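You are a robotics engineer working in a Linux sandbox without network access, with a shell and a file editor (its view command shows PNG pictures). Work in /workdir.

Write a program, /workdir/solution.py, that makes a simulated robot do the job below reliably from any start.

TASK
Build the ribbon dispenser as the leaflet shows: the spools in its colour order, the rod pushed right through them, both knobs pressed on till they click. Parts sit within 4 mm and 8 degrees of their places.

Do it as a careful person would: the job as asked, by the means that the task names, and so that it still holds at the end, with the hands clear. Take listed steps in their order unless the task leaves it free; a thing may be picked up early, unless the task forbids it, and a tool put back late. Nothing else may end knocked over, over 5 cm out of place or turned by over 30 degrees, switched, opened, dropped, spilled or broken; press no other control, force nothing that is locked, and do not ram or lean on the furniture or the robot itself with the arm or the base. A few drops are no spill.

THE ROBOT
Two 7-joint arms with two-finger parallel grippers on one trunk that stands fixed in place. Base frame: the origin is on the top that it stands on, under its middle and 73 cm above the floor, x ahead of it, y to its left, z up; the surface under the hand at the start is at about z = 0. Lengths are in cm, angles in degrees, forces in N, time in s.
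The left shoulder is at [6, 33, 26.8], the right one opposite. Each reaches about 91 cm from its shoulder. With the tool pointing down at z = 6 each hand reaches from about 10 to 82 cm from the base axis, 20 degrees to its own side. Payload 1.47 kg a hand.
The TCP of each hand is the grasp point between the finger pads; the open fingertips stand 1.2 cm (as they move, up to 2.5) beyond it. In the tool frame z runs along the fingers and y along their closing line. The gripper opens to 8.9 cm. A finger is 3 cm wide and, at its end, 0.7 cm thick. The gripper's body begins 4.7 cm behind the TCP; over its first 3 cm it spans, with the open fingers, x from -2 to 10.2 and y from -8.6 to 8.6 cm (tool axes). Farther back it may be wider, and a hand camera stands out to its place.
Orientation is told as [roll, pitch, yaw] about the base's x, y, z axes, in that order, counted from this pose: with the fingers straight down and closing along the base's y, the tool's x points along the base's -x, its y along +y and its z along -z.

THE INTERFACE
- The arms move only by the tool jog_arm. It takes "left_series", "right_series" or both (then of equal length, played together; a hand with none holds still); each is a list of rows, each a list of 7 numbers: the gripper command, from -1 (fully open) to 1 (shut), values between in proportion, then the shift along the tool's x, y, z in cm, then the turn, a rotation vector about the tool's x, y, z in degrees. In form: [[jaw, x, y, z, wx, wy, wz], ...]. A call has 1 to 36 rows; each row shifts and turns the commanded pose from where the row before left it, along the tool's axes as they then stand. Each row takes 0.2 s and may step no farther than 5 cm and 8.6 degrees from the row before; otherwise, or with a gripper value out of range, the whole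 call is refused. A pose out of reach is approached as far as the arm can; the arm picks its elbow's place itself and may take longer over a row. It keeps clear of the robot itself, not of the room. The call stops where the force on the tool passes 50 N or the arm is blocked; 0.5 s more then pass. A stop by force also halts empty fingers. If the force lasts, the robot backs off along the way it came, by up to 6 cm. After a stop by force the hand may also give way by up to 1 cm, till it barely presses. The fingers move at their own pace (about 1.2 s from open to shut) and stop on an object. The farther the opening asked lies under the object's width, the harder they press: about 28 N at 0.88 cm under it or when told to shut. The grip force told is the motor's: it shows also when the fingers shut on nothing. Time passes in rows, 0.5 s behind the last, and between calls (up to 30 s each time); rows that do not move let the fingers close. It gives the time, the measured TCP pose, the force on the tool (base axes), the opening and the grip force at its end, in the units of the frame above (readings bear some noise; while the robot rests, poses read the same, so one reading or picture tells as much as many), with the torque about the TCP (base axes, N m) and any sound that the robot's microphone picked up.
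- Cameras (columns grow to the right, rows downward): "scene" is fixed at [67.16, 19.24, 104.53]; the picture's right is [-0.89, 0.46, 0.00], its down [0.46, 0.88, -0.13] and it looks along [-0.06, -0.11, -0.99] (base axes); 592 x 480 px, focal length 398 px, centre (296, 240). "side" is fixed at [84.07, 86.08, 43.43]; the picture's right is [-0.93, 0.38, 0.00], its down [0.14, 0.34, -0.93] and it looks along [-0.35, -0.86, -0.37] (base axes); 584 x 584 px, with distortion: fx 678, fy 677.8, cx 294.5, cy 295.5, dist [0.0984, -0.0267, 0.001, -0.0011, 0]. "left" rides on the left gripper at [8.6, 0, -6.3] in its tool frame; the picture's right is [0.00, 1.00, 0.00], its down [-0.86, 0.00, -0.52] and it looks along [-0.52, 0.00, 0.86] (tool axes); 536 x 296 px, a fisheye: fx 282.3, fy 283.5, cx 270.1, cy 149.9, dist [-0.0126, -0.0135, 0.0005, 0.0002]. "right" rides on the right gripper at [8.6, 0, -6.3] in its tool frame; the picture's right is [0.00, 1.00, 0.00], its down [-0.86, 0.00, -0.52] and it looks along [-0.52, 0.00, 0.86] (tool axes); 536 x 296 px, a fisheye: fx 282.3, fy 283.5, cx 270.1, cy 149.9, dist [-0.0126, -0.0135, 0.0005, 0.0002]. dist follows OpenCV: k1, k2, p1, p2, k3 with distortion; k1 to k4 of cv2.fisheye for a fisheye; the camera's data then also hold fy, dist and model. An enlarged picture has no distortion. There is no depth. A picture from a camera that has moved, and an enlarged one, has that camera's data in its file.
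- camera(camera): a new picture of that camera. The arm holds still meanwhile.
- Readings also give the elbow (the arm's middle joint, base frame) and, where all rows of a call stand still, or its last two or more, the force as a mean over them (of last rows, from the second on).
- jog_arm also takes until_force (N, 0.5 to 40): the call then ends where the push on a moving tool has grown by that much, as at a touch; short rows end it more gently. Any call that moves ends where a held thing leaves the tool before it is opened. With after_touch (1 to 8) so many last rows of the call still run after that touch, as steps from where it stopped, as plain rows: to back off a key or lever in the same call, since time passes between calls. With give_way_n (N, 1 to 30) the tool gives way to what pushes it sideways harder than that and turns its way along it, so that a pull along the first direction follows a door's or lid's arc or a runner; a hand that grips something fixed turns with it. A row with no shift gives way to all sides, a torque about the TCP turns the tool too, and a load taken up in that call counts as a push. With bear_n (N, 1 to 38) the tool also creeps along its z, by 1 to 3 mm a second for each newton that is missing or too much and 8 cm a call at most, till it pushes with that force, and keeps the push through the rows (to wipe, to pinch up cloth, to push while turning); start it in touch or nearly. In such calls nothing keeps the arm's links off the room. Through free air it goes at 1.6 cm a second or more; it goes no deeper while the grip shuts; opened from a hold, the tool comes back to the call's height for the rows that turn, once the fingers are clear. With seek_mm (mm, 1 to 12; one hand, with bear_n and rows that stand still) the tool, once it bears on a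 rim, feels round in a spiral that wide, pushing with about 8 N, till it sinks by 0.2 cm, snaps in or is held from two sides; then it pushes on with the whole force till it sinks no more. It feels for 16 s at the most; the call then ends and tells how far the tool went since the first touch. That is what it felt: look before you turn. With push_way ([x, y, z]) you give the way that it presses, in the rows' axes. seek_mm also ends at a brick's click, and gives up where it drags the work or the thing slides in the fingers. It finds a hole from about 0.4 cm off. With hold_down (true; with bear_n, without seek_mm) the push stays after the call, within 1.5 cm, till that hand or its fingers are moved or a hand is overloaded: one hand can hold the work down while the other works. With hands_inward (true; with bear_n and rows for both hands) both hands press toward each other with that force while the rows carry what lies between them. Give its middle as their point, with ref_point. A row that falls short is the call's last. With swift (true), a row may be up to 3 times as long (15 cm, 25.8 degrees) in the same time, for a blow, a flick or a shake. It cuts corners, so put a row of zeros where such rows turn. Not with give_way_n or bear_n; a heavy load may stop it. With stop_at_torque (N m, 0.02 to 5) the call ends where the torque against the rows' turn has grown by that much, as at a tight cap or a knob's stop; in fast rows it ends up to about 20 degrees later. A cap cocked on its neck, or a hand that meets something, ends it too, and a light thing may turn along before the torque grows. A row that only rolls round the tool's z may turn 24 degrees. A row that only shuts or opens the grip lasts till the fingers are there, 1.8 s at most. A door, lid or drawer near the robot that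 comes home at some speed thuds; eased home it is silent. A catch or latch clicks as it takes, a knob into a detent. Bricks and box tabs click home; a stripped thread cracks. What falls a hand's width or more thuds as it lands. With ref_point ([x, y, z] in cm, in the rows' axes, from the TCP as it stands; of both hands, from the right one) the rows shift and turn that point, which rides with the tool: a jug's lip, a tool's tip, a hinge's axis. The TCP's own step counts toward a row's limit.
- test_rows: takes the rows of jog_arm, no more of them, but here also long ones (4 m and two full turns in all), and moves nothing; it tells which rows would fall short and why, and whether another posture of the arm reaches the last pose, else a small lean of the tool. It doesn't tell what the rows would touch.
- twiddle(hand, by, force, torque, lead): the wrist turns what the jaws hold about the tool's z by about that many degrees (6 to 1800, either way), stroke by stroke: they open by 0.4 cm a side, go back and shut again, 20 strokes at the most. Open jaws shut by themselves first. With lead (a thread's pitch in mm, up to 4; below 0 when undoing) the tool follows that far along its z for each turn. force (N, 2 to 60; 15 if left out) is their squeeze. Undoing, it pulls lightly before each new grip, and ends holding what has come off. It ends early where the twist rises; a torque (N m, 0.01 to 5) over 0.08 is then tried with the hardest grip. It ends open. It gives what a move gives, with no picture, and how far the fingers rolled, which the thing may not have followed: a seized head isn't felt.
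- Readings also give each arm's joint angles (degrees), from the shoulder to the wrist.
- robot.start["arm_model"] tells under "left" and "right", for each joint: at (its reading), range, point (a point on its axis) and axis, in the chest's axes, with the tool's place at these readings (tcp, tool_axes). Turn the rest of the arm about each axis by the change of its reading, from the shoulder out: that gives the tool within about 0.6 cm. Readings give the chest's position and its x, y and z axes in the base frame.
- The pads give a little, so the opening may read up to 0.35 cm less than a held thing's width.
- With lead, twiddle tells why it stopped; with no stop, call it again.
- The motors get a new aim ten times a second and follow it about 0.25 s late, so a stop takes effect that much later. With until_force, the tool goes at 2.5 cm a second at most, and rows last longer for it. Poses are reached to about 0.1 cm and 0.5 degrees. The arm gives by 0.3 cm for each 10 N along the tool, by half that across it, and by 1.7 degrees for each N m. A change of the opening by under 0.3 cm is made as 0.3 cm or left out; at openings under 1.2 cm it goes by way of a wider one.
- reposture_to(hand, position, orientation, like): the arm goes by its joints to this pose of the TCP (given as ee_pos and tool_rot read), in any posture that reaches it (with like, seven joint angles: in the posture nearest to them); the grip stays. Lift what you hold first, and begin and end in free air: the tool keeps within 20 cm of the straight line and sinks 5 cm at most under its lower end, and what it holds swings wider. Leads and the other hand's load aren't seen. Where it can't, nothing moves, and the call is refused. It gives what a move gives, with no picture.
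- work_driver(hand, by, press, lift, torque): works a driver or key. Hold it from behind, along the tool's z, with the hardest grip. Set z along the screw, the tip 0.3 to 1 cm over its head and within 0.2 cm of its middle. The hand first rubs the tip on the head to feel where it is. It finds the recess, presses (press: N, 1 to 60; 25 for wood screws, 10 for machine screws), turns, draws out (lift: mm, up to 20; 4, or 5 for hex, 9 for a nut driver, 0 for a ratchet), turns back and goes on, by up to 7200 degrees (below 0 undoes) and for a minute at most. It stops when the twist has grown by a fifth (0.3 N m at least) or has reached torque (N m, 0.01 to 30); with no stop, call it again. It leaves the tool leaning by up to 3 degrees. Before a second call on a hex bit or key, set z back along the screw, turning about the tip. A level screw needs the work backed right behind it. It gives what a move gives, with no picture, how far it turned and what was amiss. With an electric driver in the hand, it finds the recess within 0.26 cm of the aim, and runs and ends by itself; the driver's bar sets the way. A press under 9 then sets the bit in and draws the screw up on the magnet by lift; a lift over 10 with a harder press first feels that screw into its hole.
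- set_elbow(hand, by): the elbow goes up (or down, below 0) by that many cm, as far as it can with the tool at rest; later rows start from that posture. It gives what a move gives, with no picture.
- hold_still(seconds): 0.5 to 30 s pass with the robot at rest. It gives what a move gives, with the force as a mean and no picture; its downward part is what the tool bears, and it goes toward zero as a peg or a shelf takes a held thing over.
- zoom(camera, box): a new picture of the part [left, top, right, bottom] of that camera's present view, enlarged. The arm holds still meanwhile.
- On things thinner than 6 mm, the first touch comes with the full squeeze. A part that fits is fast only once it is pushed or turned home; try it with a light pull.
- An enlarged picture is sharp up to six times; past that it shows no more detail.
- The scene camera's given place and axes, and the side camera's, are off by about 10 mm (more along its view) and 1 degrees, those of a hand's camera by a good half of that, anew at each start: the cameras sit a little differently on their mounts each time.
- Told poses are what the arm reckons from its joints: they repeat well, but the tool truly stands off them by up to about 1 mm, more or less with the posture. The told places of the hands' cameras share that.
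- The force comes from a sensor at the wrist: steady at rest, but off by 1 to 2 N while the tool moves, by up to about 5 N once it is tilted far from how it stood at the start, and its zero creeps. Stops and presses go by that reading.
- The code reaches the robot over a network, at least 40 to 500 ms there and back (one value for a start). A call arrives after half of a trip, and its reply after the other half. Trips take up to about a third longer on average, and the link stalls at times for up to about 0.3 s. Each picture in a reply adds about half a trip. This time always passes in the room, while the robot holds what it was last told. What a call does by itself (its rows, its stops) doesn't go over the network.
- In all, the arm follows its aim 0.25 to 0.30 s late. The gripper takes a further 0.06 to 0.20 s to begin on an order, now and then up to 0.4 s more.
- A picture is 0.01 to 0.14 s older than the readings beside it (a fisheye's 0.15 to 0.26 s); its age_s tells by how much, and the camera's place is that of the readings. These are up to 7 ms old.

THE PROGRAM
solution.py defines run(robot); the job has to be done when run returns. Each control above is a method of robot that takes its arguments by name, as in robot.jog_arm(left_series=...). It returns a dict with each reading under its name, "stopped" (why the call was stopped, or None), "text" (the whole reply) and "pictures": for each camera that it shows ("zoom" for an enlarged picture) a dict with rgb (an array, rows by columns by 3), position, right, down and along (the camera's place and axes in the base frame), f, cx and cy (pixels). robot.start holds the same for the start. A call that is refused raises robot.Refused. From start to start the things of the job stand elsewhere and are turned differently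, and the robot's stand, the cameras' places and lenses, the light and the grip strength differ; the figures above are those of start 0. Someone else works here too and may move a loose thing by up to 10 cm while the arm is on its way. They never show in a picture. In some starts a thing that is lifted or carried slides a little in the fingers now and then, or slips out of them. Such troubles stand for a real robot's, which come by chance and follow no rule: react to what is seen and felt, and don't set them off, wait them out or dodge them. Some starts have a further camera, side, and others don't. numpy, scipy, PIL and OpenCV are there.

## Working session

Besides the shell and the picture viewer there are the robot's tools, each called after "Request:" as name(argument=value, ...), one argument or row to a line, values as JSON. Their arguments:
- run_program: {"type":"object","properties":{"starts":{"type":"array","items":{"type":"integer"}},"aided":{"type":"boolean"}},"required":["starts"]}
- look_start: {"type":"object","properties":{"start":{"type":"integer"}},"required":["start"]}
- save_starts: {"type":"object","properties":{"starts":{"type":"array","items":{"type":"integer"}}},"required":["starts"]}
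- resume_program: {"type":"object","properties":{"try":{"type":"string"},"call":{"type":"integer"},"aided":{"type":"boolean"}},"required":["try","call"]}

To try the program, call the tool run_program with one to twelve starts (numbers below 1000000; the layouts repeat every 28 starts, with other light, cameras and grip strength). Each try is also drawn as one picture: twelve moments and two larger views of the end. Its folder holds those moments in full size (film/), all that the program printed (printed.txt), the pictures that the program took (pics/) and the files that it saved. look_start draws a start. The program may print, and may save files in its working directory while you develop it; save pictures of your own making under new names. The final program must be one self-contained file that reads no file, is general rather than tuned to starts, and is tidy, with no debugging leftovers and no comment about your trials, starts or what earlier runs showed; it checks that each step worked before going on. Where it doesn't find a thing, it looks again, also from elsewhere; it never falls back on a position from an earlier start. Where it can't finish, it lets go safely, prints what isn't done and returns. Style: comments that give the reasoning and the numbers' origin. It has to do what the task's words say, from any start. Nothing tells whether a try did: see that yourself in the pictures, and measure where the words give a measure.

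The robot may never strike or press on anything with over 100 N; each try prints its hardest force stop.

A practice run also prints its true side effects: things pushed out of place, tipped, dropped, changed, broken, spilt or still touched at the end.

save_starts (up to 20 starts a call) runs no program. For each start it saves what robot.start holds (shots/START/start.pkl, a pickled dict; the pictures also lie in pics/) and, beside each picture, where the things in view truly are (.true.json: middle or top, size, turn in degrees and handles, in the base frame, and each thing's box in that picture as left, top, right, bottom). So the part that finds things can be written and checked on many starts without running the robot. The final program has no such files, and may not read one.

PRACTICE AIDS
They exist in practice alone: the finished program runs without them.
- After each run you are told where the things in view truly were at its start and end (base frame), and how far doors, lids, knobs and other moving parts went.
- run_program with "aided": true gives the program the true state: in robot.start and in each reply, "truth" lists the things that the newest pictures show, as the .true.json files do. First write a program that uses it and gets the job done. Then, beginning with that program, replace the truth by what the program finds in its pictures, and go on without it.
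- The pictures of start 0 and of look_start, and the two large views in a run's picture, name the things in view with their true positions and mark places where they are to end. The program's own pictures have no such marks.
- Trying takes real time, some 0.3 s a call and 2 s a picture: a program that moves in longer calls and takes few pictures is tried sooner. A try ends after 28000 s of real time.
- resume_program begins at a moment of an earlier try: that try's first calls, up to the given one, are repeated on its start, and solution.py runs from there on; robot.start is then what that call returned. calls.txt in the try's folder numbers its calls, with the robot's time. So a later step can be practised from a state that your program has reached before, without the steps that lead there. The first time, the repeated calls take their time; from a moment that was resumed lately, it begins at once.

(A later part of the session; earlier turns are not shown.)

Request:
run_program(
  starts=[8400,8401,8402,8403,8404,8405,8406,8407,8408,8409],
)

```text
start 8400: the program ran to its end; ended at 1102 s after 587 calls; force stops 0; side effects: none; picture: runs/050_start8400/film.png
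truly, at the start (base frame, cm): dispenser end plate middle [44.0, -22.0, 4.7], turned 90.0 degrees; dispenser end plate middle [44.0, -16.0, 4.7], turned 90.0 degrees; red ribbon spool middle [57.2, -14.8, 4.0], turned 90.0 degrees; orange ribbon spool middle [57.3, 35.0, 4.0], turned 90.0 degrees; yellow ribbon spool middle [57.2, -23.2, 4.0], turned 90.0 degrees; green ribbon spool middle [57.3, 26.6, 4.0], turned 90.0 degrees; teal ribbon spool middle [57.3, -10.6, 4.0], turned 90.0 degrees; blue ribbon spool middle [57.3, 43.4, 4.0], turned 90.0 degrees; purple ribbon spool middle [57.2, -27.4, 4.0], turned 90.0 degrees; pink ribbon spool middle [57.3, 39.2, 4.0], turned 90.0 degrees; white ribbon spool middle [57.2, -19.0, 4.0], turned 90.0 degrees; black ribbon spool middle [57.3, 30.8, 4.0], turned 90.0 degrees; dispenser rod middle [53.9, 7.9, 3.1], turned 90.0 degrees; ribbon guide bar middle [60.0, 8.0, 1.6], turned 90.0 degrees; push-on knob middle [48.0, 30.0, 2.0], turned 90.0 degrees; push-on knob middle [48.0, 37.0, 2.0], turned 90.0 degrees
truly, at the end (base frame, cm): dispenser end plate middle [41.1, 20.8, 4.9], turned 90.0 degrees; dispenser end plate middle [41.0, -4.8, 4.9], turned 90.0 degrees; red ribbon spool middle [41.1, -2.7, 4.8], turned 90.0 degrees; orange ribbon spool middle [41.0, -0.3, 4.8], turned 90.0 degrees; yellow ribbon spool middle [41.0, 2.1, 4.8], turned 90.0 degrees; green ribbon spool middle [41.1, 4.5, 4.8], turned 90.0 degrees; teal ribbon spool middle [41.2, 6.8, 4.8], turned 90.0 degrees; blue ribbon spool middle [41.2, 9.1, 4.8], turned 90.0 degrees; purple ribbon spool middle [41.0, 11.5, 4.8], turned 90.0 degrees; pink ribbon spool middle [41.2, 13.9, 4.8], turned 90.0 degrees; white ribbon spool middle [41.2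, 16.2, 4.8], turned 90.0 degrees; black ribbon spool middle [41.0, 18.7, 4.8], turned 90.0 degrees; dispenser rod middle [41.1, 8.3, 4.6], turned 90.0 degrees; ribbon guide bar middle [46.3, 8.0, 4.1], turned 90.0 degrees; push-on knob middle [46.2, -2.5, 5.5], turned 61.0 degrees; push-on knob middle [46.2, 18.5, 5.5], turned 60.0 degrees
The dispenser is built.

start 8401: the program ran to its end; ended at 1155 s after 697 calls; force stops 0; side effects: none; picture: runs/050_start8401/film.png
truly, at the start (base frame, cm): dispenser end plate middle [44.0, -32.0, 4.7], turned 90.0 degrees; dispenser end plate middle [44.0, -26.0, 4.7], turned 90.0 degrees; red ribbon spool middle [57.2, -24.8, 4.0], turned 90.0 degrees; orange ribbon spool middle [57.3, 25.0, 4.0], turned 90.0 degrees; yellow ribbon spool middle [57.2, -33.2, 4.0], turned 90.0 degrees; green ribbon spool middle [57.3, 16.6, 4.0], turned 90.0 degrees; teal ribbon spool middle [57.2, -20.6, 4.0], turned 90.0 degrees; blue ribbon spool middle [57.3, 33.4, 4.0], turned 90.0 degrees; purple ribbon spool middle [57.2, -37.4, 4.0], turned 90.0 degrees; pink ribbon spool middle [57.3, 29.2, 4.0], turned 90.0 degrees; white ribbon spool middle [57.2, -29.0, 4.0], turned 90.0 degrees; black ribbon spool middle [57.3, 20.8, 4.0], turned 90.0 degrees; dispenser rod middle [53.9, -2.1, 3.1], turned 90.0 degrees; ribbon guide bar middle [60.0, -2.0, 1.6], turned 90.0 degrees; push-on knob middle [48.0, 20.0, 2.0], turned 90.0 degrees; push-on knob middle [48.0, 27.0, 2.0], turned 90.0 degrees
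truly, at the end (base frame, cm): dispenser end plate middle [41.1, -14.9, 4.9], turned 90.0 degrees; dispenser end plate middle [41.0, 10.7, 4.9], turned 90.0 degrees; red ribbon spool middle [41.0, -12.8, 4.8], turned 90.0 degrees; orange ribbon spool middle [41.1, -10.3, 4.8], turned 90.0 degrees; yellow ribbon spool middle [41.1, -8.0, 4.8], turned 90.0 degrees; green ribbon spool middle [41.0, -5.7, 4.8], turned 90.0 degrees; teal ribbon spool middle [41.2, -3.4, 4.8], turned 90.0 degrees; blue ribbon spool middle [41.1, -0.9, 4.8], turned 90.0 degrees; purple ribbon spool middle [41.1, 1.4, 4.8], turned 90.0 degrees; pink ribbon spool middle [41.0, 3.8, 4.8], turned 90.0 degrees; white ribbon spool middle [40.9, 6.2, 4.8], turned 90.0 degrees; black ribbon spool middle [41.1, 8.5, 4.8], turned 90.0 degrees; dispenser rod middle [41.1, -1.7, 4.6], turned 90.0 degrees; ribbon guide bar middle [46.2, -2.1, 4.1], turned 90.0 degrees; push-on knob middle [46.3, 8.4, 5.5], turned 75.0 degrees; push-on knob middle [46.3, -12.6, 5.5], turned 45.0 degrees
The dispenser is built.

start 8402: the program ran to its end; ended at 972 s after 572 calls; force stops 0; side effects: none; picture: runs/050_start8402/film.png
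truly, at the start (base frame, cm): dispenser end plate middle [44.0, -32.0, 4.7], turned 90.0 degrees; dispenser end plate middle [44.0, -26.0, 4.7], turned 90.0 degrees; red ribbon spool middle [57.2, -24.8, 4.0], turned 90.0 degrees; orange ribbon spool middle [57.3, 25.0, 4.0], turned 90.0 degrees; yellow ribbon spool middle [57.2, -33.2, 4.0], turned 90.0 degrees; green ribbon spool middle [57.3, 16.6, 4.0], turned 90.0 degrees; teal ribbon spool middle [57.2, -20.6, 4.0], turned 90.0 degrees; blue ribbon spool middle [57.3, 33.4, 4.0], turned 90.0 degrees; purple ribbon spool middle [57.2, -37.4, 4.0], turned 90.0 degrees; pink ribbon spool middle [57.3, 29.2, 4.0], turned 90.0 degrees; white ribbon spool middle [57.2, -29.0, 4.0], turned 90.0 degrees; black ribbon spool middle [57.3, 20.8, 4.0], turned 90.0 degrees; dispenser rod middle [53.9, -2.1, 3.1], turned 90.0 degrees; ribbon guide bar middle [60.0, -2.0, 1.6], turned 90.0 degrees; push-on knob middle [48.0, 20.0, 2.0], turned 90.0 degrees; push-on knob middle [48.0, 27.0, 2.0], turned 90.0 degrees
truly, at the end (base frame, cm): dispenser end plate middle [41.0, -14.9, 4.9], turned 90.0 degrees; dispenser end plate middle [41.1, 10.7, 4.9], turned 90.0 degrees; red ribbon spool middle [41.0, -12.7, 4.8], turned 90.0 degrees; orange ribbon spool middle [41.0, -10.3, 4.8], turned 89.0 degrees; yellow ribbon spool middle [40.9, -8.0, 4.8], turned 90.0 degrees; green ribbon spool middle [41.0, -5.7, 4.8], turned 90.0 degrees; teal ribbon spool middle [40.9, -3.3, 4.8], turned 90.0 degrees; blue ribbon spool middle [41.1, -0.9, 4.8], turned 90.0 degrees; purple ribbon spool middle [41.0, 1.4, 4.8], turned 90.0 degrees; pink ribbon spool middle [41.0, 3.8, 4.8], turned 90.0 degrees; white ribbon spool middle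 [41.2, 6.2, 4.8], turned 90.0 degrees; black ribbon spool middle [41.1, 8.6, 4.8], turned 90.0 degrees; dispenser rod middle [40.9, -1.7, 4.6], turned 90.0 degrees; ribbon guide bar middle [46.2, -2.1, 4.1], turned 90.0 degrees; push-on knob middle [46.2, -12.6, 5.5], turned 60.0 degrees; push-on knob middle [46.3, 8.4, 5.5], turned 60.0 degrees
The dispenser is built.

start 8403: the program ran to its end; ended at 1315 s after 952 calls; force stops 0; side effects: none; picture: runs/050_start8403/film.png
truly, at the start (base frame, cm): dispenser end plate middle [75.0, -41.0, 4.7], turned 135.0 degrees; dispenser end plate middle [70.7, -36.8, 4.7], turned 135.0 degrees; red ribbon spool middle [79.2, -26.6, 4.0], turned 135.0 degrees; orange ribbon spool middle [44.0, 8.7, 4.0], turned 135.0 degrees; yellow ribbon spool middle [85.2, -32.5, 4.0], turned 135.0 degrees; green ribbon spool middle [50.0, 2.7, 4.0], turned 135.0 degrees; teal ribbon spool middle [76.3, -23.6, 4.0], turned 135.0 degrees; blue ribbon spool middle [38.1, 14.6, 4.0], turned 135.0 degrees; purple ribbon spool middle [88.1, -35.5, 4.0], turned 135.0 degrees; pink ribbon spool middle [41.0, 11.6, 4.0], turned 135.0 degrees; white ribbon spool middle [82.2, -29.5, 4.0], turned 135.0 degrees; black ribbon spool middle [47.0, 5.7, 4.0], turned 135.0 degrees; dispenser rod middle [60.8, -12.8, 3.1], turned 135.0 degrees; ribbon guide bar middle [65.1, -8.5, 1.6], turned 135.0 degrees; push-on knob middle [41.0, -1.4, 2.0], turned 135.0 degrees; push-on knob middle [36.1, 3.5, 2.0], turned 135.0 degrees
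truly, at the end (base frame, cm): dispenser end plate middle [60.8, -31.0, 4.9], turned 135.0 degrees; dispenser end plate middle [42.7, -12.9, 4.9], turned 135.0 degrees; red ribbon spool middle [59.4, -29.3, 4.8], turned 136.0 degrees; orange ribbon spool middle [57.7, -27.7, 4.8], turned 135.0 degrees; yellow ribbon spool middle [55.9, -26.1, 4.8], turned 135.0 degrees; green ribbon spool middle [54.3, -24.4, 4.8], turned 135.0 degrees; teal ribbon spool middle [52.6, -22.8, 4.8], turned 135.0 degrees; blue ribbon spool middle [50.9, -21.1, 4.8], turned 135.0 degrees; purple ribbon spool middle [49.2, -19.5, 4.8], turned 135.0 degrees; pink ribbon spool middle [47.5, -17.7, 4.8], turned 135.0 degrees; white ribbon spool middle [45.9, -16.1, 4.8], turned 135.0 degrees; black ribbon spool middle [44.2, -14.4, 4.8], turned 135.0 degrees; dispenser rod middle [51.4, -21.8, 4.6], turned 135.0 degrees; ribbon guide bar middle [55.4, -18.3, 4.1], turned 135.0 degrees; push-on knob middle [62.9, -25.7, 5.5], turned 105.0 degrees; push-on knob middle [48.0, -10.8, 5.5], turned 116.0 degrees
guide bar: the right arm fell short: stopped in row 2 (right hand): the held thing left the tool; the commanded pose is now the measured one
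second knob: the second knob isn't where it should be
The dispenser is built.

start 8404: the program ran to its end; ended at 1127 s after 740 calls; force stops 0; side effects: none; picture: runs/050_start8404/film.png
truly, at the start (base frame, cm): dispenser end plate middle [44.0, -32.0, 4.7], turned 90.0 degrees; dispenser end plate middle [44.0, -26.0, 4.7], turned 90.0 degrees; red ribbon spool middle [57.2, -24.8, 4.0], turned 90.0 degrees; orange ribbon spool middle [57.3, 25.0, 4.0], turned 90.0 degrees; yellow ribbon spool middle [57.2, -33.2, 4.0], turned 90.0 degrees; green ribbon spool middle [57.3, 16.6, 4.0], turned 90.0 degrees; teal ribbon spool middle [57.2, -20.6, 4.0], turned 90.0 degrees; blue ribbon spool middle [57.3, 33.4, 4.0], turned 90.0 degrees; purple ribbon spool middle [57.2, -37.4, 4.0], turned 90.0 degrees; pink ribbon spool middle [57.3, 29.2, 4.0], turned 90.0 degrees; white ribbon spool middle [57.2, -29.0, 4.0], turned 90.0 degrees; black ribbon spool middle [57.3, 20.8, 4.0], turned 90.0 degrees; dispenser rod middle [53.9, -2.1, 3.1], turned 90.0 degrees; ribbon guide bar middle [60.0, -2.0, 1.6], turned 90.0 degrees; push-on knob middle [48.0, 20.0, 2.0], turned 90.0 degrees; push-on knob middle [48.0, 27.0, 2.0], turned 90.0 degrees
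truly, at the end (base frame, cm): dispenser end plate middle [41.1, 10.7, 4.9], turned 90.0 degrees; dispenser end plate middle [41.0, -14.9, 4.9], turned 90.0 degrees; red ribbon spool middle [41.0, -12.7, 4.8], turned 90.0 degrees; orange ribbon spool middle [40.9, -10.4, 4.8], turned 90.0 degrees; yellow ribbon spool middle [41.0, -8.0, 4.8], turned 90.0 degrees; green ribbon spool middle [41.0, -5.6, 4.8], turned 90.0 degrees; teal ribbon spool middle [41.2, -3.3, 4.8], turned 90.0 degrees; blue ribbon spool middle [40.9, -0.9, 4.8], turned 90.0 degrees; purple ribbon spool middle [40.9, 1.5, 4.8], turned 90.0 degrees; pink ribbon spool middle [41.2, 3.8, 4.8], turned 90.0 degrees; white ribbon spool middle [41.0, 6.2, 4.8], turned 90.0 degrees; black ribbon spool middle [41.0, 8.5, 4.8], turned 90.0 degrees; dispenser rod middle [41.1, -1.8, 4.6], turned 90.0 degrees; ribbon guide bar middle [46.3, -2.2, 4.1], turned 90.0 degrees; push-on knob middle [46.3, 8.4, 5.5], turned 75.0 degrees; push-on knob middle [46.2, -12.6, 5.5], turned 45.0 degrees
The dispenser is built.

start 8405: the program ran to its end; ended at 1000 s after 585 calls; force stops 0; side effects: none; picture: runs/050_start8405/film.png
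truly, at the start (base frame, cm): dispenser end plate middle [44.0, -22.0, 4.7], turned 90.0 degrees; dispenser end plate middle [44.0, -16.0, 4.7], turned 90.0 degrees; red ribbon spool middle [57.2, -14.8, 4.0], turned 90.0 degrees; orange ribbon spool middle [57.3, 35.0, 4.0], turned 90.0 degrees; yellow ribbon spool middle [57.2, -23.2, 4.0], turned 90.0 degrees; green ribbon spool middle [57.3, 26.6, 4.0], turned 90.0 degrees; teal ribbon spool middle [57.3, -10.6, 4.0], turned 90.0 degrees; blue ribbon spool middle [57.3, 43.4, 4.0], turned 90.0 degrees; purple ribbon spool middle [57.2, -27.4, 4.0], turned 90.0 degrees; pink ribbon spool middle [57.3, 39.2, 4.0], turned 90.0 degrees; white ribbon spool middle [57.2, -19.0, 4.0], turned 90.0 degrees; black ribbon spool middle [57.3, 30.8, 4.0], turned 90.0 degrees; dispenser rod middle [53.9, 7.9, 3.1], turned 90.0 degrees; ribbon guide bar middle [60.0, 8.0, 1.6], turned 90.0 degrees; push-on knob middle [48.0, 30.0, 2.0], turned 90.0 degrees; push-on knob middle [48.0, 37.0, 2.0], turned 90.0 degrees
truly, at the end (base frame, cm): dispenser end plate middle [41.0, -4.9, 4.9], turned 90.0 degrees; dispenser end plate middle [41.0, 20.7, 4.9], turned 90.0 degrees; red ribbon spool middle [40.9, -2.7, 4.8], turned 90.0 degrees; orange ribbon spool middle [40.9, -0.3, 4.8], turned 90.0 degrees; yellow ribbon spool middle [40.9, 2.1, 4.8], turned 90.0 degrees; green ribbon spool middle [40.9, 4.4, 4.8], turned 90.0 degrees; teal ribbon spool middle [40.9, 6.7, 4.8], turned 90.0 degrees; blue ribbon spool middle [41.0, 9.2, 4.8], turned 90.0 degrees; purple ribbon spool middle [40.9, 11.5, 4.8], turned 90.0 degrees; pink ribbon spool middle [41.0, 13.8, 4.8], turned 90.0 degrees; white ribbon spool middle [41.1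, 16.2, 4.8], turned 90.0 degrees; black ribbon spool middle [41.1, 18.5, 4.8], turned 90.0 degrees; dispenser rod middle [41.0, 8.3, 4.6], turned 90.0 degrees; ribbon guide bar middle [46.2, 8.0, 4.1], turned 90.0 degrees; push-on knob middle [46.2, -2.6, 5.5], turned 61.0 degrees; push-on knob middle [46.2, 18.4, 5.5], turned 61.0 degrees
The dispenser is built.

start 8406: the program ran to its end; ended at 997 s after 643 calls; force stops 0; side effects: none; picture: runs/050_start8406/film.png
truly, at the start (base frame, cm): dispenser end plate middle [44.0, -32.0, 4.7], turned 90.0 degrees; dispenser end plate middle [44.0, -26.0, 4.7], turned 90.0 degrees; red ribbon spool middle [57.2, -24.8, 4.0], turned 90.0 degrees; orange ribbon spool middle [57.3, 25.0, 4.0], turned 90.0 degrees; yellow ribbon spool middle [57.2, -33.2, 4.0], turned 90.0 degrees; green ribbon spool middle [57.3, 16.6, 4.0], turned 90.0 degrees; teal ribbon spool middle [57.2, -20.6, 4.0], turned 90.0 degrees; blue ribbon spool middle [57.3, 33.4, 4.0], turned 90.0 degrees; purple ribbon spool middle [57.2, -37.4, 4.0], turned 90.0 degrees; pink ribbon spool middle [57.3, 29.2, 4.0], turned 90.0 degrees; white ribbon spool middle [57.2, -29.0, 4.0], turned 90.0 degrees; black ribbon spool middle [57.3, 20.8, 4.0], turned 90.0 degrees; dispenser rod middle [53.9, -2.1, 3.1], turned 90.0 degrees; ribbon guide bar middle [60.0, -2.0, 1.6], turned 90.0 degrees; push-on knob middle [48.0, 20.0, 2.0], turned 90.0 degrees; push-on knob middle [48.0, 27.0, 2.0], turned 90.0 degrees
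truly, at the end (base frame, cm): dispenser end plate middle [41.1, -14.8, 4.9], turned 90.0 degrees; dispenser end plate middle [41.1, 10.8, 4.9], turned 90.0 degrees; red ribbon spool middle [41.0, -12.7, 4.8], turned 90.0 degrees; orange ribbon spool middle [41.1, -10.3, 4.8], turned 90.0 degrees; yellow ribbon spool middle [40.9, -7.9, 4.8], turned 90.0 degrees; green ribbon spool middle [41.2, -5.6, 4.8], turned 90.0 degrees; teal ribbon spool middle [41.0, -3.2, 4.8], turned 90.0 degrees; blue ribbon spool middle [41.0, -0.9, 4.8], turned 90.0 degrees; purple ribbon spool middle [41.0, 1.6, 4.8], turned 90.0 degrees; pink ribbon spool middle [40.9, 4.0, 4.8], turned 90.0 degrees; white ribbon spool middle [41.0, 6.2, 4.8], turned 90.0 degrees; black ribbon spool middle [41.1, 8.5, 4.8], turned 90.0 degrees; dispenser rod middle [41.1, -1.7, 4.6], turned 90.0 degrees; ribbon guide bar middle [46.3, -2.0, 4.1], turned 90.0 degrees; push-on knob middle [46.3, -12.5, 5.5], turned 60.0 degrees; push-on knob middle [46.3, 8.5, 5.5], turned 60.0 degrees
The dispenser is built.

start 8407: the program ran to its end; ended at 991 s after 617 calls; force stops 0; side effects: none; picture: runs/050_start8407/film.png
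truly, at the start (base frame, cm): dispenser end plate middle [44.0, -32.0, 4.7], turned 90.0 degrees; dispenser end plate middle [44.0, -26.0, 4.7], turned 90.0 degrees; red ribbon spool middle [57.2, -24.8, 4.0], turned 90.0 degrees; orange ribbon spool middle [57.3, 25.0, 4.0], turned 90.0 degrees; yellow ribbon spool middle [57.2, -33.2, 4.0], turned 90.0 degrees; green ribbon spool middle [57.3, 16.6, 4.0], turned 90.0 degrees; teal ribbon spool middle [57.2, -20.6, 4.0], turned 90.0 degrees; blue ribbon spool middle [57.3, 33.4, 4.0], turned 90.0 degrees; purple ribbon spool middle [57.2, -37.4, 4.0], turned 90.0 degrees; pink ribbon spool middle [57.3, 29.2, 4.0], turned 90.0 degrees; white ribbon spool middle [57.2, -29.0, 4.0], turned 90.0 degrees; black ribbon spool middle [57.3, 20.8, 4.0], turned 90.0 degrees; dispenser rod middle [53.9, -2.1, 3.1], turned 90.0 degrees; ribbon guide bar middle [60.0, -2.0, 1.6], turned 90.0 degrees; push-on knob middle [48.0, 20.0, 2.0], turned 90.0 degrees; push-on knob middle [48.0, 27.0, 2.0], turned 90.0 degrees
truly, at the end (base frame, cm): dispenser end plate middle [41.0, -14.8, 4.9], turned 90.0 degrees; dispenser end plate middle [41.2, 10.8, 4.9], turned 90.0 degrees; red ribbon spool middle [41.1, -12.7, 4.8], turned 90.0 degrees; orange ribbon spool middle [41.1, -10.3, 4.8], turned 90.0 degrees; yellow ribbon spool middle [40.9, -7.9, 4.8], turned 89.0 degrees; green ribbon spool middle [41.1, -5.6, 4.8], turned 90.0 degrees; teal ribbon spool middle [41.1, -3.2, 4.8], turned 89.0 degrees; blue ribbon spool middle [40.9, -0.9, 4.8], turned 90.0 degrees; purple ribbon spool middle [40.9, 1.5, 4.8], turned 90.0 degrees; pink ribbon spool middle [41.1, 3.8, 4.8], turned 90.0 degrees; white ribbon spool middle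 [41.0, 6.2, 4.8], turned 90.0 degrees; black ribbon spool middle [41.3, 8.5, 4.8], turned 90.0 degrees; dispenser rod middle [41.1, -1.7, 4.6], turned 90.0 degrees; ribbon guide bar middle [46.2, -2.1, 4.1], turned 90.0 degrees; push-on knob middle [46.2, -12.6, 5.5], turned 61.0 degrees; push-on knob middle [46.3, 8.4, 5.5], turned 60.0 degrees
The dispenser is built.

start 8408: the program ran to its end; ended at 1061 s after 600 calls; force stops 0; side effects: none; picture: runs/050_start8408/film.png
truly, at the start (base frame, cm): dispenser end plate middle [44.0, -32.0, 4.7], turned 90.0 degrees; dispenser end plate middle [44.0, -26.0, 4.7], turned 90.0 degrees; red ribbon spool middle [57.2, -24.8, 4.0], turned 90.0 degrees; orange ribbon spool middle [57.3, 25.0, 4.0], turned 90.0 degrees; yellow ribbon spool middle [57.2, -33.2, 4.0], turned 90.0 degrees; green ribbon spool middle [57.3, 16.6, 4.0], turned 90.0 degrees; teal ribbon spool middle [57.2, -20.6, 4.0], turned 90.0 degrees; blue ribbon spool middle [57.3, 33.4, 4.0], turned 90.0 degrees; purple ribbon spool middle [57.2, -37.4, 4.0], turned 90.0 degrees; pink ribbon spool middle [57.3, 29.2, 4.0], turned 90.0 degrees; white ribbon spool middle [57.2, -29.0, 4.0], turned 90.0 degrees; black ribbon spool middle [57.3, 20.8, 4.0], turned 90.0 degrees; dispenser rod middle [53.9, -2.1, 3.1], turned 90.0 degrees; ribbon guide bar middle [60.0, -2.0, 1.6], turned 90.0 degrees; push-on knob middle [48.0, 20.0, 2.0], turned 90.0 degrees; push-on knob middle [48.0, 27.0, 2.0], turned 90.0 degrees
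truly, at the end (base frame, cm): dispenser end plate middle [41.1, -14.9, 4.9], turned 90.0 degrees; dispenser end plate middle [41.1, 10.7, 4.9], turned 90.0 degrees; red ribbon spool middle [41.1, -12.7, 4.8], turned 90.0 degrees; orange ribbon spool middle [41.1, -10.4, 4.8], turned 90.0 degrees; yellow ribbon spool middle [41.0, -7.9, 4.8], turned 90.0 degrees; green ribbon spool middle [41.1, -5.6, 4.8], turned 90.0 degrees; teal ribbon spool middle [41.2, -3.3, 4.8], turned 90.0 degrees; blue ribbon spool middle [41.0, -1.0, 4.8], turned 90.0 degrees; purple ribbon spool middle [40.9, 1.4, 4.8], turned 90.0 degrees; pink ribbon spool middle [41.2, 3.7, 4.8], turned 90.0 degrees; white ribbon spool middle [41.0, 6.1, 4.8], turned 90.0 degrees; black ribbon spool middle [41.1, 8.5, 4.8], turned 90.0 degrees; dispenser rod middle [41.1, -1.8, 4.6], turned 90.0 degrees; ribbon guide bar middle [46.2, -2.2, 4.1], turned 90.0 degrees; push-on knob middle [46.3, -12.6, 5.5], turned 60.0 degrees; push-on knob middle [46.3, 8.4, 5.5], turned 60.0 degrees
The dispenser is built.

start 8409: the program ran to its end; ended at 1346 s after 852 calls; force stops 0; side effects: none; picture: runs/050_start8409/film.png
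truly, at the start (base frame, cm): dispenser end plate middle [44.0, -32.0, 4.7], turned 90.0 degrees; dispenser end plate middle [44.0, -26.0, 4.7], turned 90.0 degrees; red ribbon spool middle [57.3, -24.8, 4.0], turned 90.0 degrees; orange ribbon spool middle [57.3, 25.0, 4.0], turned 90.0 degrees; yellow ribbon spool middle [57.3, -33.2, 4.0], turned 90.0 degrees; green ribbon spool middle [57.3, 16.6, 4.0], turned 90.0 degrees; teal ribbon spool middle [57.3, -20.6, 4.0], turned 90.0 degrees; blue ribbon spool middle [57.3, 33.4, 4.0], turned 90.0 degrees; purple ribbon spool middle [57.3, -37.4, 4.0], turned 90.0 degrees; pink ribbon spool middle [57.3, 29.2, 4.0], turned 90.0 degrees; white ribbon spool middle [57.3, -29.0, 4.0], turned 90.0 degrees; black ribbon spool middle [57.3, 20.8, 4.0], turned 90.0 degrees; dispenser rod middle [53.9, -2.0, 3.1], turned 90.0 degrees; ribbon guide bar middle [60.0, -2.0, 1.6], turned 90.0 degrees; push-on knob middle [48.0, 20.0, 2.0], turned 90.0 degrees; push-on knob middle [48.0, 27.0, 2.0], turned 90.0 degrees
truly, at the end (base frame, cm): dispenser end plate middle [41.1, -14.8, 4.9], turned 90.0 degrees; dispenser end plate middle [41.0, 10.8, 4.9], turned 90.0 degrees; red ribbon spool middle [41.0, -12.6, 4.8], turned 90.0 degrees; orange ribbon spool middle [41.0, -10.2, 4.8], turned 91.0 degrees; yellow ribbon spool middle [41.0, -7.8, 4.8], turned 90.0 degrees; green ribbon spool middle [41.2, -5.5, 4.8], turned 90.0 degrees; teal ribbon spool middle [41.2, -3.1, 4.8], turned 90.0 degrees; blue ribbon spool middle [40.9, -0.7, 4.8], turned 91.0 degrees; purple ribbon spool middle [40.9, 1.6, 4.8], turned 90.0 degrees; pink ribbon spool middle [40.8, 4.0, 4.8], turned 90.0 degrees; white ribbon spool middle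 [41.2, 6.3, 4.8], turned 90.0 degrees; black ribbon spool middle [41.1, 8.7, 4.8], turned 90.0 degrees; dispenser rod middle [41.2, -1.6, 4.6], turned 90.0 degrees; ribbon guide bar middle [46.3, -2.0, 4.1], turned 90.0 degrees; push-on knob middle [46.3, -12.4, 5.5], turned 60.0 degrees; push-on knob middle [46.2, 8.6, 5.5], turned 61.0 degrees
blue spool: the blue spool isn't in its place yet
pink spool: the pink spool isn't in its place yet
second knob: the fingers missed the second knob
The dispenser is built.
```

```bash
cd /workdir; ls runs/050_start8409 runs/050_start8409/film; head -5 runs/050_start8409/calls.txt; for d in runs/050_*; do grep -ciE "snap|click" $d/calls.txt; done | tr '\n' ' '
```

```text
runs/050_start8409:
calls.txt
film
film.png
pics
printed.txt
solution.py

runs/050_start8409/film:
00_0s.png
01_45s.png
02_81s.png
03_132s.png
04_236s.png
05_363s.png
06_500s.png
07_644s.png
08_796s.png
09_980s.png
10_1148s.png
11_1346s.png
1 0.1 s camera
2 0.4 s camera
3 3.1 s jog_arm
4 5.6 s jog_arm
5 7.9 s jog_arm
0 0 0 0 0 0 0 0 0 0 
```

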